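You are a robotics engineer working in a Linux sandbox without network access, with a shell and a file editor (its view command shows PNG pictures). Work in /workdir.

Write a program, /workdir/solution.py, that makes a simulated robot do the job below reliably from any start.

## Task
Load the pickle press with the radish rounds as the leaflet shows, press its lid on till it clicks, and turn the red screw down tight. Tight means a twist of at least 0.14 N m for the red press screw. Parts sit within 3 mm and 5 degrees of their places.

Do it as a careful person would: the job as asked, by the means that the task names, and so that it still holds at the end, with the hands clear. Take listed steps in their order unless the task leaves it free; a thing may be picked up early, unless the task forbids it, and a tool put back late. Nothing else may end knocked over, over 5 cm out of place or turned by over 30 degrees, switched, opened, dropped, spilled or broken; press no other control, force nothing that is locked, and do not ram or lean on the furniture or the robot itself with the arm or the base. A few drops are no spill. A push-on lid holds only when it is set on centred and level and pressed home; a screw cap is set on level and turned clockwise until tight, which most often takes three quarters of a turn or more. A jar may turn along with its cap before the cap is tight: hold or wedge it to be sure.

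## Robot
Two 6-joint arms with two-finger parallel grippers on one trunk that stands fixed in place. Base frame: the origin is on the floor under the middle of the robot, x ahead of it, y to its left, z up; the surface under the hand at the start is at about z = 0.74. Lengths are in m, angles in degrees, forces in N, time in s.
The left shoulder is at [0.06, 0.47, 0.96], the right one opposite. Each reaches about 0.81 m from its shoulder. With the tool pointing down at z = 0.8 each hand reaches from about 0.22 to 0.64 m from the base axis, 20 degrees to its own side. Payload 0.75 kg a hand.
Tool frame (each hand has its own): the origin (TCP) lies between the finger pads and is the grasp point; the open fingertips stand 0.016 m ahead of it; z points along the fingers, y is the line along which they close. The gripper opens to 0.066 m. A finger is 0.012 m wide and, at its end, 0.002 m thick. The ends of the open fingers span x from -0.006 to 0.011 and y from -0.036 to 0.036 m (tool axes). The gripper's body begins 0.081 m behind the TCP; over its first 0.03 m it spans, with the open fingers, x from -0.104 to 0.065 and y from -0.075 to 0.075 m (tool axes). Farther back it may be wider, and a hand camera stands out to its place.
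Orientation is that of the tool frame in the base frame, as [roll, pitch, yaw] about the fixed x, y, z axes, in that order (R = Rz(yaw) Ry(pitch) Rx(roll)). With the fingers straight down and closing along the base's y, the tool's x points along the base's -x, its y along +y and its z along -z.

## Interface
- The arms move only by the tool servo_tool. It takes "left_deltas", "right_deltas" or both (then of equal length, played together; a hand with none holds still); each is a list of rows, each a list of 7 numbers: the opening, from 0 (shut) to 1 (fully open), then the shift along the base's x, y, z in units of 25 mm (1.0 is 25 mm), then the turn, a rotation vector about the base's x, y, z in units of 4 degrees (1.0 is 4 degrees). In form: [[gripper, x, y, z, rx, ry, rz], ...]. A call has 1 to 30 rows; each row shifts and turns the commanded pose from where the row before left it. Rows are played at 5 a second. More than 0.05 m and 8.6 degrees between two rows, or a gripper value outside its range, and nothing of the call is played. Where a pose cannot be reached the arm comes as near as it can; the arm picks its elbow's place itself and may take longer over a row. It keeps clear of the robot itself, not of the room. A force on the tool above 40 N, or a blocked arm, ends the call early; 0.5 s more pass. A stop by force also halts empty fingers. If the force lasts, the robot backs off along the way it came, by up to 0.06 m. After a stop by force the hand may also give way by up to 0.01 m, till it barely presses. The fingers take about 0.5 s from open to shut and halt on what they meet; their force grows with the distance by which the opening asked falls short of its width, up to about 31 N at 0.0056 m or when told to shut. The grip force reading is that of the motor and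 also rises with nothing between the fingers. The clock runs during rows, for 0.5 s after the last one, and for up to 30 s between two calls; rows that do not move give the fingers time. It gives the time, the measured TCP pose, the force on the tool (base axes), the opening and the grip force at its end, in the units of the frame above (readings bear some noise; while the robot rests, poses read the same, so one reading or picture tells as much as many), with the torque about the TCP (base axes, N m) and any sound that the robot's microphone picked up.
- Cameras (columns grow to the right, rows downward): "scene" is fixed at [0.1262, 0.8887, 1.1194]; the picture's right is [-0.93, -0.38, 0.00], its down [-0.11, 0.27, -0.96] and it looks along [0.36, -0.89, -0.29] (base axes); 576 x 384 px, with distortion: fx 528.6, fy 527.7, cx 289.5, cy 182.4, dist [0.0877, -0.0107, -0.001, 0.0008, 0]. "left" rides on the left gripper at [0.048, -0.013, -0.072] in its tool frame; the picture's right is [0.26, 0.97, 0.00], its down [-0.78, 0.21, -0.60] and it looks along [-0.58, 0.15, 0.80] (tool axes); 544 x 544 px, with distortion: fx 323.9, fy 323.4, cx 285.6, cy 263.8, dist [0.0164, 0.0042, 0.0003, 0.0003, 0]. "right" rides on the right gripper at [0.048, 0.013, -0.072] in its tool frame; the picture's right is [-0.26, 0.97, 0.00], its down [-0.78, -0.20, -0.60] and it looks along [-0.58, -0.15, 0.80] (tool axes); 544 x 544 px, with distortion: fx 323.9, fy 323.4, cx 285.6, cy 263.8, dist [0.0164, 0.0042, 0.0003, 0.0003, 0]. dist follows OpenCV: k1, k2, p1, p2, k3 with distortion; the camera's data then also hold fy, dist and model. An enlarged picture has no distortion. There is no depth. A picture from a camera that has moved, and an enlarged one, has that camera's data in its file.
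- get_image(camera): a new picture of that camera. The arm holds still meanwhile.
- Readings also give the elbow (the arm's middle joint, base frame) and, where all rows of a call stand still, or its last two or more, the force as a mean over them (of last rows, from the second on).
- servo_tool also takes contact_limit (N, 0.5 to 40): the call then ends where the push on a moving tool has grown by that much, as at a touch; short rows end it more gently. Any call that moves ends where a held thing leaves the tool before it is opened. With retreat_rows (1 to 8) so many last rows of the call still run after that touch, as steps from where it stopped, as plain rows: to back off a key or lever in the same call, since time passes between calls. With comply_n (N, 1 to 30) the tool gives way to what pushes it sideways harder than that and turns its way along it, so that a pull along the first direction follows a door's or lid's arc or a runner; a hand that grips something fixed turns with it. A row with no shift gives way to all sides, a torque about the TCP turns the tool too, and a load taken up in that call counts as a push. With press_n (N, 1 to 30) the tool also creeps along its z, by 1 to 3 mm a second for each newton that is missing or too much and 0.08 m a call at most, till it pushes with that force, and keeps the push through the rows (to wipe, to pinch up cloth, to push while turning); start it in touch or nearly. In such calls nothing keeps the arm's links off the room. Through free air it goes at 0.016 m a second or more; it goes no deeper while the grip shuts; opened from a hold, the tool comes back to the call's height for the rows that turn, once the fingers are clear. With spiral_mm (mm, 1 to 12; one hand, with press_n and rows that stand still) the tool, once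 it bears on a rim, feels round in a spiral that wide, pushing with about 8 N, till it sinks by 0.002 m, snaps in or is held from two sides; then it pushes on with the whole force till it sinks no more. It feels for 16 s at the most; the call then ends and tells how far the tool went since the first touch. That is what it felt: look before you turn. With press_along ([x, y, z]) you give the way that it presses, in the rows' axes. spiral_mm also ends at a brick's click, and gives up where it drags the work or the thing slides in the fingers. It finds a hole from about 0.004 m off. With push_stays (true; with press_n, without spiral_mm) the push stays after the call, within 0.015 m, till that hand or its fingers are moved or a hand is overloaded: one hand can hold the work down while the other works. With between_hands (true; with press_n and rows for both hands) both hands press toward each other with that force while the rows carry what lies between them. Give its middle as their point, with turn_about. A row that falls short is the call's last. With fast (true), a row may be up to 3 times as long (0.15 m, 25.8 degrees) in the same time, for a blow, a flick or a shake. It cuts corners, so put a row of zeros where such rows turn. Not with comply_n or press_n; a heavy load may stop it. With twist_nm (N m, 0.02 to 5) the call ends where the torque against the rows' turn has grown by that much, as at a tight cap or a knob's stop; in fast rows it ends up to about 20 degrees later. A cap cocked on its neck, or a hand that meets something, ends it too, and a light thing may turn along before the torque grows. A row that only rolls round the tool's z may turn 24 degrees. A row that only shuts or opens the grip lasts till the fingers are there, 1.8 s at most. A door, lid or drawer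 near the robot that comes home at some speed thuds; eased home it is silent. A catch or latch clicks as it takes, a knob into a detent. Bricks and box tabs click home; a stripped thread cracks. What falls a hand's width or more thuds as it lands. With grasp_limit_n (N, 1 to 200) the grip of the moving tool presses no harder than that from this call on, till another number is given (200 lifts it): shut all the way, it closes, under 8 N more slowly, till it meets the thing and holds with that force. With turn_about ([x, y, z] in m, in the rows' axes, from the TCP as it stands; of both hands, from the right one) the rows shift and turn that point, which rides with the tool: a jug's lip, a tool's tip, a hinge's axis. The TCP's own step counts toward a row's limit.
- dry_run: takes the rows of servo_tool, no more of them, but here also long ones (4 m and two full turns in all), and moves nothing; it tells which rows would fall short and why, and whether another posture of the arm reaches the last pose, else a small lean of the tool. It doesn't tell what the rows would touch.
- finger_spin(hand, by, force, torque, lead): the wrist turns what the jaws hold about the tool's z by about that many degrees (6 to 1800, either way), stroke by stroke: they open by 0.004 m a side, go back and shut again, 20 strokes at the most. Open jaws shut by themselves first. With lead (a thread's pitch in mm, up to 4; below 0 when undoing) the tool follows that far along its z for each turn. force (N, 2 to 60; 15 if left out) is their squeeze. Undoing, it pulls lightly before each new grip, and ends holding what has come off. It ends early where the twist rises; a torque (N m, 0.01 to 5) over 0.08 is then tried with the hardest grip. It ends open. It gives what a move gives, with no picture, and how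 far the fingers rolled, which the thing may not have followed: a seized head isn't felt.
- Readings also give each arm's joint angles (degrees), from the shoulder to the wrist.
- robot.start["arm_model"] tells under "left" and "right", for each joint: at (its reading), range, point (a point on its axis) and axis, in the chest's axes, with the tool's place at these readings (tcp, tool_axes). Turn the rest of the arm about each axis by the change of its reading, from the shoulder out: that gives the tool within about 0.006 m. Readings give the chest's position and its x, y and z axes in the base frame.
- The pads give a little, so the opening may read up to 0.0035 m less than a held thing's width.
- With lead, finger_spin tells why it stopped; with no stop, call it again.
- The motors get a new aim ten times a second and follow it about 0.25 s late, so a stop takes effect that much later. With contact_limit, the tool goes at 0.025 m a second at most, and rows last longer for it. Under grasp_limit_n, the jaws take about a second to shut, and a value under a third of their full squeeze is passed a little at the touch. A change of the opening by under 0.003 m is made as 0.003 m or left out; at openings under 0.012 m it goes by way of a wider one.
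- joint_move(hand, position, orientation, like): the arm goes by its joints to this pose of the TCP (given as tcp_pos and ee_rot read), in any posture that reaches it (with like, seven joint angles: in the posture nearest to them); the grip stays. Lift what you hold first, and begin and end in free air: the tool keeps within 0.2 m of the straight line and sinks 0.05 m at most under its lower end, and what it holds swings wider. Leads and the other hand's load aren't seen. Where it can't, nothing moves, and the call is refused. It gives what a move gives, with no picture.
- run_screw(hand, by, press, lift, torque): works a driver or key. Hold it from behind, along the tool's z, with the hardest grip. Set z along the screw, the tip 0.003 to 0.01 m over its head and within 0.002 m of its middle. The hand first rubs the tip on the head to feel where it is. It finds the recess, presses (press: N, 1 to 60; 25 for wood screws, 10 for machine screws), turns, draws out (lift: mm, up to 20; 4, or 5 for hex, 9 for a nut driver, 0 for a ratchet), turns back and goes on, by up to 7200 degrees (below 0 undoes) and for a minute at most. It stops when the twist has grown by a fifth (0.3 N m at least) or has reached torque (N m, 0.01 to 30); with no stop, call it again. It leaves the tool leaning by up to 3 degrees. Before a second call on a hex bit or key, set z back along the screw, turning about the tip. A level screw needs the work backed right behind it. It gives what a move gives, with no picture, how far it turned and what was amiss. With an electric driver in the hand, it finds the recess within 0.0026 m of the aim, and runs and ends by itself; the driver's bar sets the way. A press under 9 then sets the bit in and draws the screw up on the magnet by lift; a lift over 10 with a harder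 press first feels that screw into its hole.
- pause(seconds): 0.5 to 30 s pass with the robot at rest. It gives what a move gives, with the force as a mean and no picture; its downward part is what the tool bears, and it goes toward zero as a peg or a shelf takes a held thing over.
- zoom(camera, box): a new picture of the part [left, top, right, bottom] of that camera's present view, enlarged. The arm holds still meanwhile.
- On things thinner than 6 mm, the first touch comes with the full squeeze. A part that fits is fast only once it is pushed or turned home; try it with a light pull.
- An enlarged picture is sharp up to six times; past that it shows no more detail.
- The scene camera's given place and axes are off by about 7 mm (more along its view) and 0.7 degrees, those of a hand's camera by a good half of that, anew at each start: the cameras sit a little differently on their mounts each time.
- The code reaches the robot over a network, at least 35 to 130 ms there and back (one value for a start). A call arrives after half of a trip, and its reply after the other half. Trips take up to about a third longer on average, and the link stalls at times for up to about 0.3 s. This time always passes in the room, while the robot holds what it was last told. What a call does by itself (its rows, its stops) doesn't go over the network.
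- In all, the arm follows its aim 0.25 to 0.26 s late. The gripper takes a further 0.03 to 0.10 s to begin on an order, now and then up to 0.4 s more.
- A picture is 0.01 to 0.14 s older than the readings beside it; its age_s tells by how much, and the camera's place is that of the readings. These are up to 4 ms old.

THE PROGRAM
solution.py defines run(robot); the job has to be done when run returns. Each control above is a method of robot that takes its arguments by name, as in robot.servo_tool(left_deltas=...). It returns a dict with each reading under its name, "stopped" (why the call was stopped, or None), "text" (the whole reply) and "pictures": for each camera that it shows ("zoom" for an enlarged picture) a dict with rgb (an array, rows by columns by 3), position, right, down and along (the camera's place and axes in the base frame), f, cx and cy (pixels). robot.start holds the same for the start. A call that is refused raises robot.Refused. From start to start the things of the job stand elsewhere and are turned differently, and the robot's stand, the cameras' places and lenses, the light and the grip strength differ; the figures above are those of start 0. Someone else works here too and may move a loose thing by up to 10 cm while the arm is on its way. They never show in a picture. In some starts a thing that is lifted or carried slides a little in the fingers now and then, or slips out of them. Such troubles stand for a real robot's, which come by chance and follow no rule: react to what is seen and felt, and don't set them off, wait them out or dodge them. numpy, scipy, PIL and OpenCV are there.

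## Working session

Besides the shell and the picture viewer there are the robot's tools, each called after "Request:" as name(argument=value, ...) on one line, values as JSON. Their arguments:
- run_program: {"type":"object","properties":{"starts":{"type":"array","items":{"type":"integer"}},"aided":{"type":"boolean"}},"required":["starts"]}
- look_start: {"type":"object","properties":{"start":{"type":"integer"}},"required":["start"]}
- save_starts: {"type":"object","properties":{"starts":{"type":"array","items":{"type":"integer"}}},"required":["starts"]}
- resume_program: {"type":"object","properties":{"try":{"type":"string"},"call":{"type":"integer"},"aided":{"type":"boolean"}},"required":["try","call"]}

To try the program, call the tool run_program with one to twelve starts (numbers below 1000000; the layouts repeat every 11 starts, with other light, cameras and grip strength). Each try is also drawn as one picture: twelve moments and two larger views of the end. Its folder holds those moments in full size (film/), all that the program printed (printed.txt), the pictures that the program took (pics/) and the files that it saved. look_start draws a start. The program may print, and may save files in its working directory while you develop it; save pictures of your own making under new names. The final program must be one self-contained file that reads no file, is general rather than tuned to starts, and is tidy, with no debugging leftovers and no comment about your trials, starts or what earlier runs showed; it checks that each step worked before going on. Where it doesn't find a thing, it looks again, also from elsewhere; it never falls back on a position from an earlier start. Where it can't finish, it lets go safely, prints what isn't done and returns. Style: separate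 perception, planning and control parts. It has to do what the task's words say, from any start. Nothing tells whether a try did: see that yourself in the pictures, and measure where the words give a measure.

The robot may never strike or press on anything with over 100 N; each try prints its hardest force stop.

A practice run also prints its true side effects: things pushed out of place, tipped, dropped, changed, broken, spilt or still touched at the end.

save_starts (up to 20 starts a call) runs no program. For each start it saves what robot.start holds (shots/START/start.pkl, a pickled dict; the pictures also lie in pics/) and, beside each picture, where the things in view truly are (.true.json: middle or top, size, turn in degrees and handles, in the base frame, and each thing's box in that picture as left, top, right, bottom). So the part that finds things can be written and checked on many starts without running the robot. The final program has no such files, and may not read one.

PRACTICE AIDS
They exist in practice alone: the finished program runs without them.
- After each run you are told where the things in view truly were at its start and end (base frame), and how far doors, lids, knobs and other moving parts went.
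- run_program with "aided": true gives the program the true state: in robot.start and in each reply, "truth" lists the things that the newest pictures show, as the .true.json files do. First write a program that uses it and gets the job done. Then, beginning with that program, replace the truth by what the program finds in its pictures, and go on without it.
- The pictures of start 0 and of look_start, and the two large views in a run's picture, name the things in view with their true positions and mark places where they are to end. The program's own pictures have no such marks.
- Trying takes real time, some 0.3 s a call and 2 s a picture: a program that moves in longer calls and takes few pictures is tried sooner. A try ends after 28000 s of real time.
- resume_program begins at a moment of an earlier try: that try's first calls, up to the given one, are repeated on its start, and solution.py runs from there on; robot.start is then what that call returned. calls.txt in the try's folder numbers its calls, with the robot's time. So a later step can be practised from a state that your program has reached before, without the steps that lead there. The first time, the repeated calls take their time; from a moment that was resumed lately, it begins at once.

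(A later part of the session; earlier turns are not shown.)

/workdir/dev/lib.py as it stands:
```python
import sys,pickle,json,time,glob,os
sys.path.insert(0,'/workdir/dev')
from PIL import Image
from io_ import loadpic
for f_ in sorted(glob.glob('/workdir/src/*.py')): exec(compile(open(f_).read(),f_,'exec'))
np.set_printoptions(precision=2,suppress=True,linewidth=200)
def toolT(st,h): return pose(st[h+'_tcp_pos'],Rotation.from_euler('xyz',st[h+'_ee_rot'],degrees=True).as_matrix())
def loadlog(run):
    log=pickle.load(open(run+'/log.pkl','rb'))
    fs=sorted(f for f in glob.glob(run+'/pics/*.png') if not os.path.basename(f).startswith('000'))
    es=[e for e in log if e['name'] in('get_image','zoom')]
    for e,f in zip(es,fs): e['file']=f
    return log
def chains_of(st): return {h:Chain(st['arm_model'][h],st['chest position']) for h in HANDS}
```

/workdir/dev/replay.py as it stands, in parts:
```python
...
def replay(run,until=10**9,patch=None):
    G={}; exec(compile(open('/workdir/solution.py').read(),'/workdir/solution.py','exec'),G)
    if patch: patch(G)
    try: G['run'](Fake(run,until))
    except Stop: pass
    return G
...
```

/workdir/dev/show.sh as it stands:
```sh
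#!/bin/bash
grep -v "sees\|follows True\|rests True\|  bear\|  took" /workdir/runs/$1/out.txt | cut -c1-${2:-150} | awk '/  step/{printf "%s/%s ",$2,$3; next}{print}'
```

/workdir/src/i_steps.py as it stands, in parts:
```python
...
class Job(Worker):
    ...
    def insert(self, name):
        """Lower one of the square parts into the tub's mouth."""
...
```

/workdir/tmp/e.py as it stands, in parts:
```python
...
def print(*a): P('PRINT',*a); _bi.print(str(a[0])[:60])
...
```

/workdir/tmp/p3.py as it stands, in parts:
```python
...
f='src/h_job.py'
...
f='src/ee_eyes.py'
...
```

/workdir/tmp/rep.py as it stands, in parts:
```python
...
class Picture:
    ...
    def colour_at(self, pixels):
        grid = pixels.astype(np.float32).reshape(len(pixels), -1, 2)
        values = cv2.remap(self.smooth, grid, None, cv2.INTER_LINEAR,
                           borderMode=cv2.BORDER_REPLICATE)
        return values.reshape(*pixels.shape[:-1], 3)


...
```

```bash
cd /workdir && cat src/i_steps.py; cat dev/full.py; cat tmp/x.py
```

```text
# ----------------------------------------------------------------------------
# Control, part 3: the steps of the job
# ----------------------------------------------------------------------------
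class Job(Worker):
    """The leaflet's steps, each with its check."""
    DROP, LANDED = 5 * MM, sigmas((2.5, 2.5, 0.5), (1, 1, 0.1))
    FUNNELS = {"rack": (8 * DEG, -1.3 * MM), "plate": (8 * DEG, -1.3 * MM),
               "lid": (4 * DEG, -1.3 * MM)}
    CENTRE = False
    # Readings of the wrist's torque (N m); its own friction makes up about 0.15 of them.
    FREE_TWIST, TIGHT_TWIST = 0.27, 0.46
    # The fingers close on the knob slowly (N), since a jerk of the tub shifts the rounds in it.
    GENTLY = (2, 6, 200)

    def steps(self):
        return [("find the parts", self.prepare),
                ("put the rack in", lambda: self.repeat(self.insert, "rack")),
                ("lay the radish rounds on it", self.load_rounds),
                ("put the plate on them", lambda: self.repeat(self.cover_rounds, "plate")),
                ("see that the screw stays in reach", lambda: self.repeat(self.lay_out, "screw")),
                ("set the lid on", lambda: self.repeat(self.insert, "lid")),
                ("press the lid on", lambda: self.repeat(self.press_lid, "lid")),
                ("stand the screw in the lid", lambda: self.repeat(self.stand_screw, "screw")),
                ("turn the screw tight", lambda: self.repeat(self.tighten, "screw"))]

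    def prepare(self):
        self.calibrate()
        self.survey()

    def repeat(self, step, name, *arguments):
        """Try a step; after a setback, let go, find the part again and try anew."""
        for _ in range(6):
            try:
                return step(name, *arguments)
            except Setback as setback:
                print(f"{setback}; trying again")
                self.recover(name)
        raise Unfinished(f"too much went wrong with the {name}")

    def recover(self, name):
        for _ in range(3):
            try:
                self.let_go()
                if name not in self.world.value:
                    self.survey(self.HEAPED)
                elif self.world.parent[name] is None:
                    self.relocate(name)
                return
            except Setback as setback:
                print(f"{setback}; trying again")

    def insert(self, name):
        """Lower one of the square parts into the tub's mouth."""
        world = self.world
        turn = yaw_of(world.frame(name, "tub"))
        goal = pose(LEVELS[name] * UP, rz(turn - wrap(turn, np.pi / 2)))
        transfer = self.fetch(name, goal)
        hand, arm = transfer.hand, self.arms[transfer.hand]
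        seat = self.seat(name, transfer, goal)

        def way():
            tub = world.frame("tub")
            poses = funnel(tub @ seat, tub, arm.chain.bearing(tub[:3, 3]),
                           *self.FUNNELS[name])
            return [T @ world.frame(hand, name) for T in poses]

        for _ in range(3):
            self.hover(hand, lambda: raised(way()[0], 0.025))
            self.watch(hand, ["tub", name])
            arm.glide(way()[0])
            self.watch(hand, ["tub", name])
            self.look(hand, [name, "tub"])
            arm.glide(way()[1], step=3 * MM, free=False)
            if self.CENTRE and name == "plate":
                arm.settle(way()[2], across=0.6 * MM)
            arm.glide(*way()[2:5], step=2 * MM, free=False)
            if arm.reached(way()[4], 4 * MM):
                arm.glide(way()[5], step=3 * MM, free=False)
                world.loosen(name, sigmas(1, 2))
                self.look(hand, [name])
                if self.rests(name, seat, 3.5 * MM, 3 * DEG):
                    break
            arm.glide(raised(arm.pose, 0.02), free=False)
        else:
            raise Setback(f"the {name} doesn't go into the tub")
        self.release(hand, name, transfer.grip, "tub")
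        world.set(name, seat, sigmas((0.3, 0.3, 1) if name == "lid" else 1, 1), "tub")
        world.loosen("tub", self.PUSHED / 2)
        if self.inspect(hand, [name])[name] is False or not self.rests(name, seat, 3 * MM, 3 * DEG):
            world.attach(name, None)
            raise Setback(f"the {name} doesn't lie level in the tub")

    def rests(self, name, seat, slack, tilt):
        """Whether the part is level and as deep in the tub as its seat."""
        T = self.world.frame(name, "tub")
        return abs(T[2, 3] - seat[2, 3]) < slack and tilt_of(T) < tilt

    def place_of(self, quarter):
        """A round's place in the tub; the rack has a little play there."""
        return pose([*(quarter + self.world.frame("rack", "tub")[:2, 3] / 2), LEVELS["radish"]])

    def free_quarters(self, name=None):
        """The quarters that hold no round, or only the named one."""
        taken = [self.world.frame(part, "tub")[:2, 3] for part in RADISHES
                 if part != name and self.world.parent[part] == "tub"]
        return [q for q in QUARTERS if all(np.linalg.norm(q - t) > 20 * MM for t in taken)]

    def load_rounds(self):
        world, rounds = self.world, list(RADISHES)
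        while rounds:
            quarters = self.free_quarters()
            index, quarter = self.planner.next_round(rounds, [
                world.frame("tub") @ raised(self.place_of(q), self.DROP) for q in quarters])
            self.repeat(self.lay_round, rounds.pop(index), quarters[quarter])

    def cover_rounds(self, name):
        """Put the plate on the rounds, once all four are seen to be in place."""
        world = self.world
        if np.abs(world.frame(name, "tub")[:2, 3]).max() < INSIDE + 30 * MM:
            self.set_aside(name, self.planner.transfer(name, self.planner.arriving(
                name, raised(world.frame("tub"), LEVELS[name])), straight=False))
        for part in RADISHES:
            world.loosen(part, sigmas((1.5, 1.5, 0), 0))
        for part, seen in self.inspect(None, RADISHES).items():
            if not (seen and self.in_place(part)):
                self.repeat(self.lay_round, part, self.quarter_of(part))
        self.insert(name)

    def lay_round(self, name, quarter):
        """Bring a round to the quarter, unless it is down in the tub, and straighten it there."""
        world = self.world
        if world.parent[name] is None and self.fallen_in(name):
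            world.attach(name, "tub")
        elif world.parent[name] is None:
            self.bring_round(name, raised(self.place_of(quarter), self.DROP))
            world.set(name, self.place_of(quarter), self.LANDED, "tub")
        for _ in range(6):
            if not self.inspect(None, [name])[name]:
                world.attach(name, None)
                raise Setback(f"the {name} doesn't lie flat in its quarter")
            if self.in_place(name):
                return
            place = self.place_of(self.quarter_of(name))
            flat = self.rests(name, place, 3 * MM, 6 * DEG)
            self.drag(name, place)
            if not flat:
                world.set(name, place, self.LANDED, "tub")
        raise Setback(f"the {name} is still off its place")

    def bring_round(self, name, goal):
        world, transfer = self.world, self.fetch(name, goal)
        hand, arm = transfer.hand, self.arms[transfer.hand]

        def tool(height):
            return raised(world.frame("tub") @ seat @ world.frame(hand, name), height)

        seat = self.seat(name, transfer, goal)
        self.hover(hand, lambda: tool(0.07))
        seat = self.seat(name, transfer, goal)
        arm.glide(tool(0.05), tool(0.022))
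        self.look(hand)
        arm.glide(tool(0.012), tool(0.0), step=3 * MM)
        world.loosen(name, sigmas(0.7, 2))
        self.look(hand)
        arm.settle(tool(0.0), across=0.8 * MM)
        self.release(hand, name, transfer.grip, "tub")

    def fallen_in(self, name):
        """Whether a round lies in the tub, where the fingers can't get round it."""
        inside = np.abs(self.world.frame(name, "tub")[:2, 3]).max() < INSIDE
        return inside and (self.world.frame(name, "tub")[2, 3] < 25 * MM or self.planner.taking(
            name, GRIPS["radish"], self.world.frame(name)).min() > 8)

    def quarter_of(self, name):
        """The free quarter that a round in the tub lies in, or leans into."""
        T = self.world.frame(name, "tub")
        toward = T[:2, 3] + 30 * MM * T[:2, 2]
        return min(self.free_quarters(name), key=lambda quarter: np.linalg.norm(quarter - toward))

    def in_place(self, name):
        """Whether a round lies flat at its place, measured from the tub and from the rack."""
        quarter = self.quarter_of(name)
        miss = self.world.frame(name, "tub")[:2, 3] - quarter
        miss = np.linalg.norm([miss, miss - self.world.value["rack"][:2, 3]], axis=1).max()
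        return miss < 2.4 * MM and self.rests(name, self.place_of(quarter), 3 * MM, 6 * DEG)

    def drag(self, name, place):
        """Slide a round to its place, with the fingertips resting on its top."""
        world, width = self.world, 14 * MM
        inward = world.frame("tub")[:3, :2] @ unit(-place[:2, 3]) @ world.frame(name)[:3, :2]
        hand, tool = self.planner.pointing(
            carry(world.frame(name), np.r_[5 * inward, 22] * MM), width, name)
        arm, tool = self.arms[hand], inverse(world.frame("tub")) @ tool
        arm.opening = width
        self.hover(hand, lambda: raised(world.frame("tub") @ tool, 0.05))
        arm.glide(raised(world.frame("tub") @ tool, 0.005))
        arm.glide(world.frame("tub") @ tool, free=False)
        arm.bear_down(arm.pose, 4.0)
        for _ in range(4):
            world.loosen(name, sigmas((2, 2, 0), 0))
            seen = self.look(hand)[name]
            miss = offset(world.frame("tub") @ place, world.frame(name))[:2]
            if np.linalg.norm(miss) < 0.9 * MM:
                break
            arm.slide(miss)
            world.value[name] = nudged(world.value[name],
                                       np.r_[miss @ world.frame("tub")[:2, :2], np.zeros(4)])
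            if not seen:
                break
        arm.bear_down(arm.pose, 0.0)
        arm.glide(raised(arm.pose, 0.05))
        world.loosen(name, sigmas((1.5, 1.5, 0), 0))

    def lay_out(self, name):
        transfer = self.planner.early_transfer()
        if transfer:
            self.set_aside(name, transfer)

    def press_lid(self, name):
        """Press beside the lid's boss with both fingertips, harder and harder, till it clicks."""
        world, width = self.world, 52 * MM
        hand, tool = self.planner.pointing(carry(world.frame(name), 11.9 * MM * UP), width, name)
        arm, tool = self.arms[hand], inverse(world.frame("tub")) @ tool
        arm.opening = width
        self.hover(hand, lambda: raised(world.frame("tub") @ tool, 0.035))
        tool = world.frame("tub") @ tool
        arm.settle(raised(tool, 0.003))
        arm.heard = None
        for force in range(12, 45, 4):
            if arm.bear_down(tool, force) or arm.heard:
                break
        clicked = arm.heard
        arm.bear_down(tool, 0.0)
        arm.glide(raised(tool, 0.04))
        if not clicked:
            raise Setback("the lid didn't click")

    def screw_pose(self, height):
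        return pose([*self.world.frame("lid", "tub")[:2, 3], height])

    def stand_screw(self, name):
        """Set the screw into the lid's hole, where it stands on its thread."""
        world, goal = self.world, self.screw_pose(LEVELS[name])
        transfer = self.fetch(name, goal)
        hand, arm = transfer.hand, self.arms[transfer.hand]

        def tool(height):
            return raised(world.frame("tub") @ seat @ world.frame(hand, name), height)

        for _ in range(3):
            seat = self.seat(name, transfer, goal)
            self.hover(hand, lambda: tool(0.053))
            seat = self.seat(name, transfer, self.screw_pose(LEVELS[name]))
            arm.glide(tool(0.032))
            self.watch(hand, [name, "lid"])
            self.look(hand)
            arm.settle(tool(0.031))
            arm.glide(tool(0.019), step=2 * MM, free=False)
            if arm.reached(tool(0.019), 3.5 * MM):
                arm.glide(tool(0.001), step=3 * MM, free=False)
                world.loosen(name, sigmas(1, 3))
                self.look(hand, [name])
                if self.rests(name, seat, 5 * MM, 6 * DEG):
                    break
            arm.glide(raised(arm.pose, 0.03), free=False)
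        else:
            raise Setback("the screw doesn't go into the lid")
        self.release(hand, name, transfer.grip, "tub")
        world.set(name, self.screw_pose(LEVELS[name]) @ pose(rotation=rz(yaw_of(
            world.frame(name, "tub")))), sigmas((0.4, 0.4, 1), (0.7, 0.7, 6)), "tub")
        if not self.inspect(hand, [name])[name]:
            world.attach(name, None)
            raise Setback("the screw doesn't stand in the lid")

    def tighten(self, name):
        """Turn the screw down stroke by stroke, looking at it and at the lid after each."""
        world = self.world
        hand = self.planner.turning_hand()
        if hand is None:
            raise Unfinished("no hand can turn the screw")
        arm = self.arms[hand]

        def grasp():
            return self.planner.knob_grasp(hand)

        def to_go():
            return world.frame(name, "tub")[2, 3] - SCREW_HOME

        arm.opening = Gripper.OPEN
        self.hover(hand, lambda: raised(grasp(), 0.025))
        for _ in range(16):
            arm.glide(raised(grasp(), 0.002))
            arm.settle(grasp())
            for force in self.GENTLY:
                arm.shut(force)
            if abs(arm.width - 45 * MM) > 4 * MM:
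                raise Setback("the fingers didn't close on the screw's knob")
            start = arm.angles[5]
            tight = self.stroke(arm, (7 if to_go() > 2.7 * MM else 2.5) * DEG)
            turned = arm.angles[5] - start
            arm.bear_down(arm.pose, 0.0)
            arm.open(Gripper.OPEN)
            world.value[name] = world.value[name] @ pose(-turned / 2 / np.pi * PITCH * UP,
                                                         rz(-turned))
            world.loosen(name, sigmas((0, 0, 0.5), (0, 0, 5)))
            world.loosen("tub", sigmas((2, 2, 0), (0, 0, 3)))
            arm.glide(raised(arm.pose, 0.012))
            arm.roll(-(arm.angles[5] + 130 * DEG), 7.5 * DEG)
            if not all(self.look(hand, ["lid", name], loose=name).values()):
                raise Setback("the screw or the lid is not where it was")
            if tight and to_go() < 2.5 * MM:
                return
        raise Unfinished("the screw doesn't get tight")

    def stroke(self, arm, pace):
        """Turn the gripped knob, at that pace while it runs free, else by steps; True if tight.

        Bearing down on the knob keeps the tub from turning along.
        """
        steps = 0
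        while arm.angles[5] < 150 * DEG and steps < 60:
            arm.bear_down(arm.pose, 22.0)
            for _ in range(4):
                arm.roll(min(self.TIGHT_TWIST + 0.07 - arm.twist, 0.28) / arm.ROLL_STIFFNESS, DEG)
                if arm.twist > self.TIGHT_TWIST:
                    return True
            steps += 4
            while arm.twist < self.FREE_TWIST and steps < 16 and arm.angles[5] < 150 * DEG:
                if arm.roll(min(155 * DEG - arm.angles[5], 14 * pace), pace, twist_nm=0.1):
                    break
        return False


def run(robot):
    job = Job(robot)
    steps = job.steps()
    try:
        while steps:
            steps[0][1]()
            steps.pop(0)
    except (Unfinished, Setback, robot.Refused) as trouble:
        print(f"Stopped: {trouble}. Not done: {'; '.join(title for title, _ in steps)}.")
    else:
        print("The press is loaded, its lid has clicked and the screw is tight.")
    try:
        job.let_go()
        for hand in HANDS:
            job.park(hand)
    except (Unfinished, Setback, robot.Refused) as trouble:
        print(f"The hands may not be clear: {trouble}.")
import builtins as _bi
def print(*a): P('PRINT',*a); _bi.print(str(a[0])[:60])
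def _wrap(cls,name,after=None,before=None):
    f=getattr(cls,name)
    def g(self,*a,**k):
        if before: before(self,*a,**k)
        r=f(self,*a,**k)
        if after: after(self,r,*a,**k)
        return r
    setattr(cls,name,g)
def _n(): return f'[{_R[0].n}]'
_wrap(Worker,'take',before=lambda s,n,t:P(_n(),'TAKE',n,'%.1f'%t.cost,t.hand,t.grip.kind,'head',round(heading_of(t.grasp)/DEG),'vert',round(np.arccos(-(s.world.frame(n)@t.grasp)[2,2])/DEG),'stop' if t.stop is not None else ''),
      after=lambda s,r,n,t:P(_n(),'  took',s.arms[t.hand].width,U(s.world.frame(t.hand,n),t.grasp)))
for _m in('relocate','relocate_tub','drag','put_down','survey','let_go'): _wrap(Worker if hasattr(Worker,_m) else Job,_m,before=lambda s,*a,_m=_m:P(_n(),_m.upper(),*[x for x in a if isinstance(x,str)][:1]))
_wrap(Arm,'reached',after=lambda arm,r,t,sl:P(_n(),'  follows',r,U(arm.pose,t)))
_wrap(Job,'rests',after=lambda s,r,n,seat,*a:P(_n(),'  rests',r,U(s.world.frame(n,'tub'),seat)))
_wrap(Worker,'inspect',after=lambda s,r,h,names:P(_n(),'  inspect',r,[U(s.world.frame(n,'tub')) for n in names]))
_wrap(Arm,'roll',after=lambda s,r,a,st,**k:k and P(_n(),'  roll',round(a/DEG),round(s.angles[5]/DEG),r,s.reply[s.hand+'_wrist_torque'][2],s.reply[s.hand+'_force'],'z %.1f'%(s.world.frame('screw','tub')[2,3]/MM),'tub',U(s.world.frame('tub'))[[0,1,5]]))
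_wrap(Arm,'bear_down',after=lambda s,r,t,f:f and P(_n(),'  bear',f,r,s.reply[s.hand+'_force'],U(s.pose,t)[:3]))
_wrap(Job,'stroke',after=lambda s,r,arm,pace:P(_n(),'  stroke',r,round(arm.angles[5]/DEG),arm.twist))
_wrap(Arm,'roll',after=lambda s,r,a,st,**k:st<2*DEG and P('      step %.1f %.2f'%(s.angles[5]/DEG,s.twist)))
_wrap(Job,'repeat',before=lambda s,step,n,*a:_R[0].mark(s,f'{step.__name__} {n}'))
_st={}
def _rel(s,hand,name,grip,parent):
    if 'radish' in name and parent: w=s.world; _st[name]=(w.frame(name,'tub'),w.frame(hand,'tub'),hand)
def _ins(s,r,hand,names):
    n=names[0]
    if n in _st:
        T,H,hand=_st.pop(n); F=s.world.frame(n,'tub'); rack=s.world.frame('rack','tub')[:2,3]; q=np.sign(F[:2,3])*0.028+rack/2
        lean=tilt_of(T); d=unit(T[:2,2]); u=unit(H[:2,1]); u*=np.sign(u@d); v=unit(H[:2,0]-u*(u@H[:2,0])); mid=carry(T,[0,0,0.012])
        low=carry(T,ring(circle(19.2),0)*MM)[:,2].min()-LEVELS['radish']
        P('RAD',hand,' '.join('%.1f'%x for x in [lean/DEG,np.arcsin(d@v)/DEG,np.arcsin(H[:2,2]@v)/DEG,low/MM,*[a@b/MM for a in(mid[:2]-q,F[:2,3]-q) for b in(u,v)],np.sign(v@q),np.linalg.norm(rack)/MM]),r[n])
_wrap(Worker,'release',before=_rel); _wrap(Worker,'inspect',after=_ins)
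def resume(R,first):
    job=R.restore(Job,BLOB); steps=job.steps()[first:]
    try:
        for t,f in steps: f()
    finally: P('END',R.n)
    job.let_go()
    for h in HANDS: job.park(h)
def experiment(R):
    try: real_run(R)
    finally: P('END',R.n)
_wrap(Worker,'look',after=lambda s,r,*a,**k:_R[0].log[-1].update(est={n:(s.world.frame(n),s.world.parent[n]) for n in s.world.parts()},seen=r))
_cover=Job.cover_rounds; _left=[v for _ in range(2) for v in np.random.default_rng().permutation(3)]
def _loop(self,name):
    while _left:
        v=_left[0]; self.FUNNELS=dict(self.FUNNELS,plate=[(8*DEG,-1.3*MM),(8*DEG,-0.3*MM),(4*DEG,-0.2*MM)][v]); self.CENTRE=v==2
        P(_n(),'VARIANT',v); _cover(self,name); P(_n(),'DONE',v); _left.pop(0)
        if _left: self.world.attach(name,None)
Job.cover_rounds=_loop
```

```bash
cd /workdir && export OMP_NUM_THREADS=1; bash dev/show.sh 039_start151 | head -40; grep "sees plate" runs/039_start151/out.txt | head -30; cat dev/drift.py dev/phase.py dev/tl.py dev/pics.py dev/replay2.py
```

```text
[4] SURVEY
MARK insert rack call 17
[17] TAKE rack 0.0 left rack head 180 vert 5 
[45]   inspect {'rack': True} [array([ 0.9, -0.8,  4.1, -0.2, -0.1, 89.8])]
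MARK lay_round radish 1 call 45
[45] TAKE radish 1 4.1 left radish head -60 vert 23 
[70]   inspect {'radish 1': True} [array([ 31.6, -28.6,  10.4,  -0.4,  -0.6,  -0. ])]
RAD left 19.2 -1.0 -20.2 4.8 3.6 0.0 0.3 -3.0 -1.0 1.4 True
[70] DRAG radish 1
[90]   inspect {'radish 1': True} [array([ 28.7, -27.1,  10.4,  -0.4,  -0.4,   0. ])]
MARK lay_round radish 4 call 90
[90] TAKE radish 4 6.6 right radish head 90 vert 24 
[125]   inspect {'radish 4': True} [array([29.2, 28.1, 10.3, -0.3, -0.8, -0. ])]
RAD right 21.8 1.4 -25.1 5.9 4.0 -0.4 -0.5 -0.8 -1.0 1.3 True
MARK lay_round radish 3 call 125
[125] TAKE radish 3 4.0 right radish head 90 vert 9 
[158]   inspect {'radish 3': True} [array([-26. ,  26.8,  10.5,  -0.5,  -1.8,   0. ])]
RAD right 18.9 1.4 -9.3 4.1 3.6 -0.6 0.9 -1.4 1.0 1.3 True
MARK lay_round radish 2 call 158
[158] TAKE radish 2 4.6 left radish head 10 vert 1 
[181]   inspect {'radish 2': True} [array([-28. , -28.6,  10.5,  -0.9,  -0.6,   0. ])]
RAD left 19.0 -1.0 0.7 4.3 3.0 0.6 -0.1 0.4 1.0 1.3 True
MARK _loop plate call 181
[181] VARIANT 0
[184]   inspect {'radish 1': True, 'radish 2': True, 'radish 3': True, 'radish 4': True} [array([ 28.6, -27.3,  10.2,  -0.2,  -0.4,   0. ]), array([-2
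[184] TAKE plate 0.1 left plate head -110 vert 5 
PRINT the plate is not where it was; trying again
[186] LET_GO
[188] RELOCATE plate
[190]   found plate [0.32 0.21 0.75] tilt 0 true [([0.313, 0.212, 0.751], -91.0, 0)]
[190] VARIANT 0
[193]   inspect {'radish 1': True, 'radish 2': True, 'radish 3': True, 'radish 4': True} [array([ 28.5, -27.4,  10.2,  -0.2,  -0.4,   0. ]), array([-2
[193] TAKE plate 0.1 left plate head -110 vert 5 
PRINT the plate is not where it was; trying again
[195] LET_GO
[197] RELOCATE plate
[199]   found plate [0.32 0.21 0.75] tilt 0 true [([0.313, 0.212, 0.751], -91.0, 0)]
[199] VARIANT 0
[202]   inspect {'radish 1': True, 'radish 2': True, 'radish 3': True, 'radish 4': True} [array([ 28.5, -27.4,  10.2,  -0.3,  -0.4,   0. ]), array([-2
[202] TAKE plate 0.1 left plate head -110 vert 5 
    [8] left sees plate: True 78/78 s=0 [ 0.1 -0.4  0.1 -0.1  0.2 -0.1]
    [186] left sees plate: False 48/80 s=3 [-0.3  1.   1.4 -0.2 -0.1  0.1]
    [186] left sees plate: False 51/81 s=0 [-0.2  1.   1.5 -0.4 -0.3 -0. ]
    [186] left sees plate: False 51/81 s=0 [-0.2  1.   1.5 -0.4 -0.3 -0. ]
    [195] left sees plate: False 51/83 s=1 [ 0.1  1.   0.6 -0.1 -0.2 -0.1]
    [195] left sees plate: False 51/83 s=0 [ 0.1  1.   0.6 -0.2 -0.2 -0.1]
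    [195] left sees plate: False 51/83 s=0 [ 0.1  1.   0.6 -0.2 -0.2 -0.1]
    [204] left sees plate: False 50/83 s=1 [ 0.7  0.6  0.9 -0.5 -0.1  0. ]
    [204] left sees plate: False 50/83 s=0 [ 0.7  0.6  0.9 -0.5 -0.1 -0. ]
    [204] left sees plate: False 50/83 s=0 [ 0.7  0.6  0.9 -0.5 -0.1 -0. ]
    [213] left sees plate: False 50/83 s=0 [ 0.4  0.7  0.6 -0.1 -0.2 -0.1]
    [213] left sees plate: False 50/83 s=0 [ 0.4  0.7  0.6 -0.1 -0.2 -0.1]
    [213] left sees plate: False 50/83 s=0 [ 0.4  0.7  0.6 -0.1 -0.2 -0.1]
    [222] left sees plate: False 51/82 s=1 [ 0.6  0.5  0.9 -0.5 -0.1  0. ]
    [222] left sees plate: False 51/82 s=0 [ 0.6  0.5  0.8 -0.6 -0.2 -0. ]
    [222] left sees plate: False 51/82 s=0 [ 0.6  0.5  0.8 -0.6 -0.2 -0. ]
    [231] left sees plate: False 50/83 s=1 [ 0.7  0.6  0.6 -0.3 -0.1 -0. ]
    [231] left sees plate: False 50/83 s=0 [ 0.7  0.6  0.6 -0.4 -0.2 -0.1]
    [231] left sees plate: False 50/83 s=0 [ 0.7  0.6  0.6 -0.4 -0.2 -0.1]
# usage: drift.py runs...   true radish/rack places in the tub at the marks (aided runs)
exec(open('/workdir/dev/lib.py').read())
import re
for run in sys.argv[1:]:
    log=pickle.load(open(run+'/log.pkl','rb')); out=open(run+'/out.txt').read(); print(run)
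    marks=[(m[0].split()[0][:5],int(m[1])) for m in re.findall(r'MARK (\S+ \S+) call (\d+)',out) if 'rack' not in m[0]]
    take=[int(n) for n in re.findall(r'\[(\d+)\] TAKE plate',out)]
    if not take: continue
    pts=[('check',take[0])]+[m for m in marks if m[1]>take[0] and m[0]!='inser']+[('end',len(log)-1)]
    y0=None
    for (lab,a),(_,b) in zip(pts,pts[1:]+[('',len(log))]):
        got={}
        for e in (log[a:a+10] if lab!='end' else log[-14:]):
            tr=lambda n:[t for t in e.get('truth',[]) if t['name']==n]
            if not tr('pickle press tub'): continue
            t=tr('pickle press tub')[0]; y0=t['yaw'] if y0 is None else y0; R=rz((wrap(y0,90)+t['yaw']-y0)*DEG)[:2,:2]
            for r in tr('radish round'):
                p=(np.array(r['centre'])-t['centre'])[:2]@R/MM; got.setdefault(tuple(np.sign(p)),p-28*np.sign(p))
            for n in('drain rack','pressure plate'):
                for r in tr(n): got.setdefault(n,(np.array(r['centre'])-t['centre'])[:2]@R/MM)
        f=lambda k:'%4.1f %4.1f'%tuple(got[k]) if k in got and np.abs(got[k]).max()<30 else '   .    .'
        print('  %-5s %3d'%(lab,a),' | '.join(f(k) for k in[(1,1),(-1,1),(-1,-1),(1,-1),'drain rack','pressure plate']),' max %.1f'%max([np.linalg.norm(v) for k,v in got.items() if type(k)==tuple] or [0]))
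exec(open('/workdir/dev/lib.py').read())
import re
tot=collections.defaultdict(lambda:np.zeros(5))
for run in sys.argv[1:]:
    log=pickle.load(open(run+'/log.pkl','rb')); out=open(run+'/out.txt').read()
    a=int(re.findall(r'MARK tighten screw call (\d+)',out)[0]); off=log[1]['n']-1; rows=[]; state='free'
    for e in log[max(a-off,1):]:
        tr=lambda n:[t for t in e.get('truth',[]) if t['name']==n]
        h=[k for k in e['args'] if k.endswith('deltas')]; d=np.array(e['args'][h[0]]) if h else None; lab='other'
        if h:
            s=d.sum(0)
            if 'grasp_limit_n' in e['args']: lab='shut'; state='shut'
            elif state=='shut' and d[-1,0]>0.5: lab='open'; state='open'
            elif state=='shut': lab='roll' if 'twist_nm' in e['args'] else 'step' if abs(s[6])>0.05 and abs(s[6])>abs(s[4])+abs(s[5]) else 'bear' if s[3]<0 else 'unbear'
            elif state=='open': lab='lift'; state='free'
            else: lab='back' if abs(s[6])>20 else 'approach'
        if not tr('pickle press tub') or len(tr('radish round'))<2: continue
        t=tr('pickle press tub')[0]; c=np.array(t['centre'])
        R=rz(wrap(t['yaw']+15,90)*DEG-15*DEG)[:2,:2]; ps=np.array([(np.array(r['centre'])-c)[:2]@R/MM for r in tr('radish round')]); m=(ps-28*np.sign(ps)).mean(0)@R.T
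        rows.append((lab,c[:2]/MM,m,len(ps)))
    dt=rows[-1][1]-rows[0][1]; dm=rows[-1][2]-rows[0][2]; own=collections.defaultdict(lambda:np.zeros(4))
    for p,q in zip(rows,rows[1:]):
        if p[3]==q[3]: tot[q[0]]+=[1,(q[1]-p[1])@unit(dt),np.linalg.norm(q[1]-p[1]),(q[2]-p[2])@unit(dm),((q[2]-p[2])+(q[1]-p[1]))@unit(dm)]; own[q[0]]+=np.r_[q[1]-p[1],q[2]-p[2]]
    print(run[-3:],'tub',dt,'rad',np.round(dm,1),' '.join(f'{k}:{v[:2].astype(int)}{np.round(v[2:],1)}' for k,v in own.items() if np.abs(v).max()>1.4))
print('phase n tub-along tub-abs rad-along rad-world-along')
for k,v in tot.items(): print(k,np.round(v,1))
# usage: tl.py run first last  : true timeline (aided)
exec(open('/workdir/dev/lib.py').read())
log=pickle.load(open(sys.argv[1]+'/log.pkl','rb')); a,b=int(sys.argv[2]),int(sys.argv[3]); last=None; lastn=-9
for e in log[a:b+1]:
    tr=lambda n:[t for t in e.get('truth',[]) if t['name']==n]
    if not tr('pickle press tub'): continue
    t=tr('pickle press tub')[0]; c=np.array(t['centre']); rs=tr('radish round')
    rel=lambda n:(np.array(tr(n)[0]['centre'])-c)/MM if tr(n) else np.full(3,np.nan)
    R=rz(wrap(t['yaw'],90)*DEG)[:2,:2]; ps=np.array([(np.array(r['centre'])-c)[:2]@R/MM for r in rs]).reshape(-1,2); m=(ps-28*np.sign(ps)).mean(0)@R.T
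    s=np.r_[m,rel('drain rack')[:2],rel('pressure plate')[:2]]
    if last is None or np.nanmax(np.abs(s-last))>float(sys.argv[4]) or e['n']-lastn>=int(sys.argv[5]):
        h=[k[:-7] for k in e['args'] if k.endswith('deltas')]; h=h[0] if h else None
        print(e['n'],'%.0fs'%e.get('time',0),e['name'][:5],'rad%d'%len(rs),np.round(m,1),'rack',s[2:4],'plate',rel('pressure plate'),[x['tilt'] for x in tr('pressure plate')],'tub',c[:2]*1000,t['yaw'],t['tilt'],'screw %.0f'%rel('red press screw')[2],h and e[h+'_force'],h and e[h+'_wrist_torque'][2]); last=s; lastn=e['n']
# usage: pics.py run call call ... -> tmp/m.png
exec(open('/workdir/dev/lib.py').read())
log=loadlog('runs/'+sys.argv[1]); fs=[log[int(c)]['file'] for c in sys.argv[2:]]
os.system(f'python3 tmp/mont.py tmp/m.png {min(len(fs),4)} 0.6 '+' '.join(fs))
# usage: replay2.py run 'mark' step_index call...   (replays present src from a mark, skipping ahead to the next call of the same kind)
import sys,os,pickle
sys.path.insert(0,'/workdir/dev')
from replay import *
run,mark,step=sys.argv[1:4]; calls=[int(a) for a in sys.argv[4:]]
os.system(f'cp solution.py tmp/keep.py; bash dev/res.sh {run} "{mark}" {step}; mv solution.py tmp/rep.py; mv tmp/keep.py solution.py')
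G={}; exec(compile(open('tmp/rep.py').read(),'tmp/rep.py','exec'),G)
f=Fake(run,max(calls)); f.k=pickle.loads(pickle.load(open(run+'/marks.pkl','rb'))[mark])['n']
try: G['run'](f)
except Stop: pass
print('\n'.join(l[:130] for l in G['_out'] if any(f'[{c}]' in l for c in calls) or 'Error' in l))
sheet(G,calls)
```

```bash
cd /workdir && export OMP_NUM_THREADS=1; cat dev/replay.py | head -70; python3 dev/replay.py runs/039_start151 186 2>&1 | tail -5
```

```text
# usage: replay.py run_folder [call numbers to draw...]  (replays the present solution.py on the logged replies)
import sys,pickle,glob,os,numpy as np,cv2
from PIL import Image
sys.path.insert(0,'/workdir/dev')
def draw(G,pic,fits,sc=1):
    im=cv2.resize(pic.rgb,None,fx=sc,fy=sc,interpolation=cv2.INTER_CUBIC)
    for F in fits:
        if not hasattr(F,'match'): continue
        o=F.outline
        for p,m,sg in zip(pic.project(G['carry'](F.T,o.shape.points[o.index])),F.match,o.signed):
            cv2.circle(im,tuple(np.round(((p+.5)*sc-.5)*8).astype(int)),7,((0,255,0) if sg else (0,0,255)) if m>0.25 else ((255,0,0) if sg else (255,128,255)),-1,cv2.LINE_AA,3)
        for p in pic.project(G['carry'](F.T,o.shape.dots[F.dot_index])): cv2.circle(im,tuple(np.round(((p+.5)*sc-.5)*8).astype(int)),10,(0,255,255),-1,cv2.LINE_AA,3)
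    return im
class Stop(BaseException): pass
class Fake:
    offline=True
    class Refused(Exception): pass
    def __init__(s,run,until=10**9):
        s.log=pickle.load(open(run+'/log.pkl','rb')); s.k=0; s.until=until
        fs=sorted(glob.glob(run+'/pics/*.png'),key=lambda f:int(os.path.basename(f).split('_')[0])); s.first=[f for f in fs if os.path.basename(f).startswith('000')]
        es=[e for e in s.log[1:] if e['name'] in('get_image','zoom')]
        for e,f in zip(es[::-1],fs[::-1]): e['file']=f
        s.start=s.reply(s.log[0])
    def reply(s,e):
        r={k:v for k,v in e.items() if k not in('name','args','n','tag','pics','file')}; r['pictures']={}
        for c,p in e['pics'].items():
            f=e.get('file') or [f for f in s.first if c in os.path.basename(f)]
            if f: r['pictures'][c]=dict(p,rgb=np.array(Image.open(f if isinstance(f,str) else f[0]).convert('RGB')))
        return r
    def __getattr__(s,name):
        def g(**k):
            s.k+=1
            if s.k>=len(s.log) or s.log[s.k]['name']!=name or s.log[s.k]['n']>s.until: print('replay ends at',s.k,name); raise Stop
            return s.reply(s.log[s.k])
        return g
def replay(run,until=10**9,patch=None):
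    G={}; exec(compile(open('/workdir/solution.py').read(),'/workdir/solution.py','exec'),G)
    if patch: patch(G)
    try: G['run'](Fake(run,until))
    except Stop: pass
    return G
def sheet(G,calls,out='/workdir/tmp/m.png',cols=3,sc=1):
    ims=[]
    for n in calls:
        fs=[f for f in G['_fits'] if f[0]==n]
        if not fs: continue
        im=draw(G,fs[0][1],[f[3] for f in fs],sc); cv2.putText(im,str(n),(4,18),0,.6,(255,255,0),2); ims.append(im)
    cols=min(cols,len(ims)); ims+=[ims[0]*0]*(-len(ims)%cols)
    Image.fromarray(np.vstack([np.hstack(ims[i:i+cols]) for i in range(0,len(ims),cols)])).save(out)
if __name__=='__main__':
    calls=[int(a) for a in sys.argv[2:]]
    G=replay(sys.argv[1],max(calls) if calls else 10**9)
    if calls: sheet(G,calls)
    else: print('\n'.join(G['_out']))
the plate is not where it was; trying again
replay ends at 187 servo_tool
```

View /workdir/tmp/m.png

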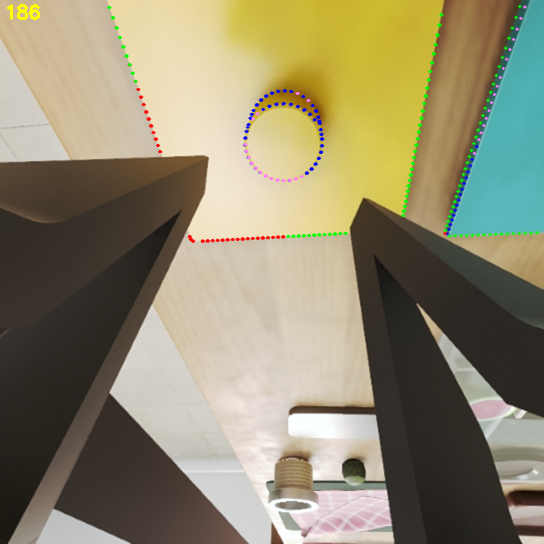

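```bash
cd /workdir && export OMP_NUM_THREADS=1; cat > tmp/g1.py <<'E'
import sys; sys.path.insert(0,'/workdir/dev')
from replay import *
G=replay('runs/039_start151',186)
n,pic,name,F=[f for f in G['_fits'] if f[0]==186 and f[2]=='plate'][-1]
o=F.outline
for p,nn,m,s in list(zip(o.pixels,o.normals,F.match,o.signed))[::4]:
    if s: print(p.round(),pic.colour_at(np.array([p-3*nn,p+3*nn])).round().astype(int).tolist(),round(m,2))
E
python3 tmp/g1.py | tail -24; grep -E "VARIANT|DONE|MARK" runs/039_start150/out.txt | tr '\n' ';'; echo; python3 dev/drift.py runs/039_start150; python3 dev/phase.py runs/039_start150
```

```text
the plate is not where it was; trying again
replay ends at 187 servo_tool
MARK insert rack call 17;MARK lay_round radish 2 call 43;MARK lay_round radish 4 call 100;MARK lay_round radish 3 call 136;MARK lay_round radish 1 call 156;MARK _loop plate call 199;[199] VARIANT 1;[229] DONE 1;[229] VARIANT 0;[271] DONE 0;[271] VARIANT 2;[317] DONE 2;[317] VARIANT 1;[366] DONE 1;[366] VARIANT 2;[414] DONE 2;[414] VARIANT 0;[458] DONE 0;MARK lay_out screw call 458;MARK insert lid call 458;MARK press_lid lid call 500;MARK stand_screw screw call 509;MARK tighten screw call 548;
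runs/039_start150
  check 202 -1.2 -1.6 |  0.5 -0.3 | -2.5 -1.8 | -1.3 -1.8 | -0.9 -1.1 |    .    .  max 3.1
  lay_o 458 -0.3 -0.5 |  1.4  0.8 | -1.5 -1.7 | -1.3 -1.8 |  0.0  0.0 |  0.1 -1.0  max 2.3
  press 500  0.6  0.6 |  1.4  0.8 | -0.5 -1.6 | -0.3 -1.7 | -0.1  1.0 |  1.0  0.1  max 1.7
  stand 509 -0.4  0.5 |  0.4  0.7 | -1.5 -1.7 | -0.3 -1.7 | -1.1  0.9 |  0.0  0.0  max 2.3
  tight 548 -0.4  0.5 |  1.4  0.8 | -1.5 -1.7 | -0.3 -1.7 | -0.1  1.0 |  0.0  0.0  max 2.3
  end   721  0.5  1.6 |  2.2  2.9 | -0.7  0.4 | -0.5  0.3 |  0.9  1.1 |  0.9  1.1  max 3.6
150 tub [-4. -9.] rad [1.  1.7] shut:[-2 -7][1.2 0.3] step:[2 2][-1.2  0.8] roll:[-3  0][ 0.7 -1.5] unbear:[-2 -3][1.3 2.2]
phase n tub-along tub-abs rad-along rad-world-along
back [10.  0.  0.  0.  0.]
other [9. 0. 0. 0. 0.]
approach [37.  0.  0.  0.  0.]
shut [24.   7.2  8.2  0.8 -6.2]
bear [ 9.   0.5  2.  -0.3 -0.7]
step [34.  -2.6  4.   0.   2.8]
roll [26.   1.2  7.  -0.9 -2.4]
unbear [ 8.   3.6  3.8  2.6 -1. ]
open [ 8.   0.   0.  -0.2 -0.2]
lift [8. 0. 0. 0. 0.]Traceback (most recent call last):
  File "/workdir/tmp/g1.py", line 4, in <module>
    n,pic,name,F=[f for f in G['_fits'] if f[0]==186 and f[2]=='plate'][-1]
    ^^^^^^^^^^^^
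ValueError: too many values to unpack (expected 4)
```

```bash
cd /workdir && export OMP_NUM_THREADS=1; sed -i 's/n,pic,name,F=\(.*\)\[-1\]$/n,pic,name,F=\1[-1][:4]/' tmp/g1.py; python3 tmp/g1.py | tail -21; python3 dev/tl.py runs/039_start150 548 721 0.3 40 | cut -c1-170
```

```text
the plate is not where it was; trying again
replay ends at 187 servo_tool
[109.   7.] [[235, 218, 166], [196, 181, 156]] 0.36
[439.  25.] [[203, 183, 53], [122, 83, 51]] 0.9
[435.  44.] [[202, 181, 55], [124, 85, 54]] 0.9
[129.  64.] [[236, 219, 178], [198, 183, 163]] 0.26
[428.  79.] [[206, 187, 62], [139, 101, 62]] 0.89
[422. 110.] [[207, 191, 67], [148, 115, 72]] 0.86
[158. 145.] [[238, 224, 193], [201, 188, 172]] 0.13
[160. 151.] [[239, 224, 194], [201, 187, 169]] 0.09
[408. 185.] [[213, 197, 80], [151, 120, 78]] 0.85
[404. 206.] [[214, 199, 81], [159, 134, 91]] 0.83
[268. 237.] [[237, 221, 183], [208, 198, 176]] 0.14
[288. 236.] [[235, 218, 171], [207, 195, 172]] 0.26
[309. 235.] [[232, 215, 155], [202, 188, 161]] 0.45
[329. 234.] [[231, 213, 138], [201, 186, 156]] 0.58
[190. 239.] [[241, 226, 194], [208, 196, 179]] 0.08
[212. 240.] [[241, 227, 196], [206, 196, 181]] 0.11
[232. 239.] [[240, 226, 196], [206, 194, 173]] 0.0
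[252. 238.] [[239, 225, 191], [205, 192, 171]] 0.1
548 0s get_i rad4 [-0.2 -0.5] rack [0. 1.] plate [ 0.  0. 10.] [0] tub [ 477. -114.] -5.0 0 screw 61 None None
553 1075s servo rad4 [ 1.  -0.5] rack [1. 1.] plate [ 1.  0. 10.] [0] tub [ 475. -115.] -5.0 0 screw 61 [5.3, 4.7, -0.5] 0.02
556 1080s servo rad4 [0.5 0.3] rack [1. 1.] plate [ 1.  0. 10.] [0] tub [ 475. -116.] -5.0 0 screw 61 [-2.8, -2.6, 20.2] 0.02
557 1082s servo rad4 [0.5 0.3] rack [1. 2.] plate [ 1.  0. 10.] [0] tub [ 475. -116.] -5.0 0 screw 61 [0.4, -0.1, 22.0] 0.12
559 1084s servo rad4 [ 0.5 -0.5] rack [1. 1.] plate [ 1. -1. 10.] [0] tub [ 475. -115.] -5.0 0 screw 61 [-0.1, 0.0, 23.9] 0.08
560 1086s servo rad4 [ 0.5 -0.5] rack [1. 1.] plate [ 1.  0. 10.] [0] tub [ 475. -115.] -5.0 0 screw 61 [-1.3, -0.6, 22.0] 0.12
561 1090s servo rad4 [ 1.  -0.5] rack [1. 1.] plate [ 1.  0. 10.] [0] tub [ 475. -115.] -5.0 0 screw 60 [4.9, 2.6, 25.1] 0.09
562 1094s servo rad4 [ 0.  -0.5] rack [0. 1.] plate [ 0.  0. 10.] [0] tub [ 476. -115.] -5.0 0 screw 60 [3.8, 3.9, 22.2] 0.11
564 1099s servo rad4 [0.8 0.3] rack [1. 1.] plate [ 1.  0. 10.] [0] tub [ 475. -116.] -5.0 0 screw 60 [11.8, 10.2, 1.9] 0.11
581 1138s servo rad4 [0.5 0.3] rack [0. 1.] plate [ 1.  0. 10.] [0] tub [ 475. -117.] -5.0 0 screw 59 [1.1, 0.2, 19.7] 0.12
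583 1145s servo rad4 [0.  0.5] rack [0. 1.] plate [ 0.  1. 10.] [0] tub [ 475. -118.] -5.0 0 screw 58 [0.7, 0.9, 1.1] 0.01
594 1169s servo rad4 [0.3 0.2] rack [0. 1.] plate [ 0.  0. 10.] [0] tub [ 475. -119.] -5.0 0 screw 58 [5.2, 4.0, 0.3] 0.03
599 1177s servo rad4 [0.3 0.2] rack [0. 1.] plate [ 1.  0. 10.] [0] tub [ 475. -119.] -5.0 0 screw 58 [5.3, 3.9, 24.8] 0.12
602 1184s servo rad4 [0.  0.2] rack [0. 1.] plate [ 0.  0. 10.] [0] tub [ 475. -119.] -5.0 0 screw 58 [5.4, 3.8, 21.0] 0.14
603 1188s servo rad4 [0.8 0. ] rack [1. 1.] plate [ 1.  0. 10.] [0] tub [ 474. -119.] -5.0 0 screw 57 [7.3, 4.2, 21.5] 0.11
613 1216s servo rad4 [0.8 0.5] rack [1. 1.] plate [ 1.  0. 10.] [0] tub [ 474. -120.] -5.0 0 screw 57 [1.4, 1.1, -0.4] 0.05
615 1218s servo rad4 [0.8 0.5] rack [1. 1.] plate [ 1.  1. 10.] [0] tub [ 474. -120.] -5.0 0 screw 57 [0.2, 0.8, 0.0] 0.04
618 1223s servo rad4 [-0.2  0.5] rack [0. 1.] plate [ 0.  1. 10.] [0] tub [ 475. -120.] -5.0 0 screw 56 [0.2, -1.2, 24.8] 0.0
621 1230s servo rad4 [0.  0.8] rack [0. 2.] plate [ 0.  1. 10.] [0] tub [ 475. -120.] -5.0 0 screw 56 [6.1, 4.5, 24.4] 0.11
623 1238s servo rad4 [-0.2 -0. ] rack [0. 1.] plate [ 0.  0. 10.] [0] tub [ 475. -119.] -5.0 0 screw 55 [-0.1, -1.4, 22.6] 0.12
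625 1242s servo rad4 [0.5 0.8] rack [1. 1.] plate [ 1.  1. 10.] [0] tub [ 474. -120.] -5.0 0 screw 55 [10.0, 8.4, 2.1] -0.06
636 1266s servo rad4 [0.  0.2] rack [0. 1.] plate [ 0.  0. 10.] [0] tub [ 474. -121.] -5.0 0 screw 55 [-7.6, -6.9, 0.5] -0.07
640 1273s servo rad4 [0.  0.2] rack [0. 1.] plate [ 0.  1. 10.] [0] tub [ 474. -121.] -5.0 0 screw 55 [4.9, 2.5, 24.5] -0.03
642 1278s servo rad4 [0.  0.2] rack [0. 1.] plate [ 0.  0. 10.] [0] tub [ 474. -121.] -5.0 0 screw 54 [7.0, 5.1, 22.9] 0.13
643 1282s servo rad4 [0.8 0.3] rack [1. 1.] plate [ 1.  0. 10.] [0] tub [ 473. -121.] -5.0 0 screw 54 [8.4, 4.8, 23.1] 0.09
644 1287s servo rad4 [0.5 0.3] rack [1. 1.] plate [ 1.  1. 10.] [0] tub [ 473. -121.] -6.0 0 screw 53 [-2.4, -2.8, 20.4] 0.1
656 1314s servo rad4 [0.5 1. ] rack [1. 1.] plate [ 1.  1. 10.] [0] tub [ 473. -122.] -6.0 0 screw 54 [0.2, -0.3, -0.7] 0.0
660 1320s servo rad4 [ 0.8 -0. ] rack [1. 0.] plate [ 1.  0. 10.] [0] tub [ 473. -121.] -6.0 0 screw 53 [3.9, 2.1, 24.2] 0.07
661 1322s servo rad4 [0. 0.] rack [0. 1.] plate [ 0.  0. 10.] [0] tub [ 474. -121.] -6.0 0 screw 53 [3.6, 2.6, 24.2] 0.14
664 1329s servo rad4 [ 0.5 -0. ] rack [1. 1.] plate [ 1.  0. 10.] [0] tub [ 473. -121.] -6.0 0 screw 53 [-0.7, -0.9, 20.2] 0.12
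678 1364s servo rad4 [0.8 0.8] rack [1. 1.] plate [ 1.  1. 10.] [0] tub [ 473. -122.] -6.0 0 screw 52 [3.8, 2.0, 0.8] 0.1
681 1369s servo rad4 [0.  0.8] rack [0. 1.] plate [ 0.  1. 10.] [0] tub [ 474. -122.] -6.0 0 screw 52 [-8.0, -7.2, 21.5] -0.12
687 1383s servo rad4 [0.5 1. ] rack [1. 1.] plate [ 1.  1. 10.] [0] tub [ 473. -122.] -6.0 0 screw 51 [3.5, 2.3, 21.8] 0.13
688 1387s servo rad4 [0.5 1. ] rack [0. 1.] plate [ 1.  1. 10.] [0] tub [ 473. -122.] -6.0 0 screw 50 [-0.8, -1.8, 22.5] 0.1
698 1412s servo rad4 [0.5 0.3] rack [0. 1.] plate [ 1.  0. 10.] [0] tub [ 473. -122.] -6.0 0 screw 50 [2.5, 1.3, 0.4] -0.02
700 1414s servo rad4 [0.5 0.3] rack [0. 1.] plate [ 1.  1. 10.] [0] tub [ 473. -122.] -6.0 0 screw 50 [8.0, 7.3, 1.6] -0.03
702 1418s servo rad4 [0.5 0.3] rack [1. 1.] plate [ 1.  1. 10.] [0] tub [ 473. -122.] -6.0 0 screw 50 [2.9, 1.7, 24.9] 0.1
705 1422s servo rad4 [0.5 0.8] rack [1. 1.] plate [ 1.  1. 10.] [0] tub [ 473. -122.] -6.0 0 screw 50 [3.2, 2.8, 24.2] 0.11
708 1436s servo rad4 [0.5 1.2] rack [1. 1.] plate [ 1.  1. 10.] [0] tub [ 473. -123.] -5.0 0 screw 50 [-5.4, -4.1, -0.2] -0.24
```

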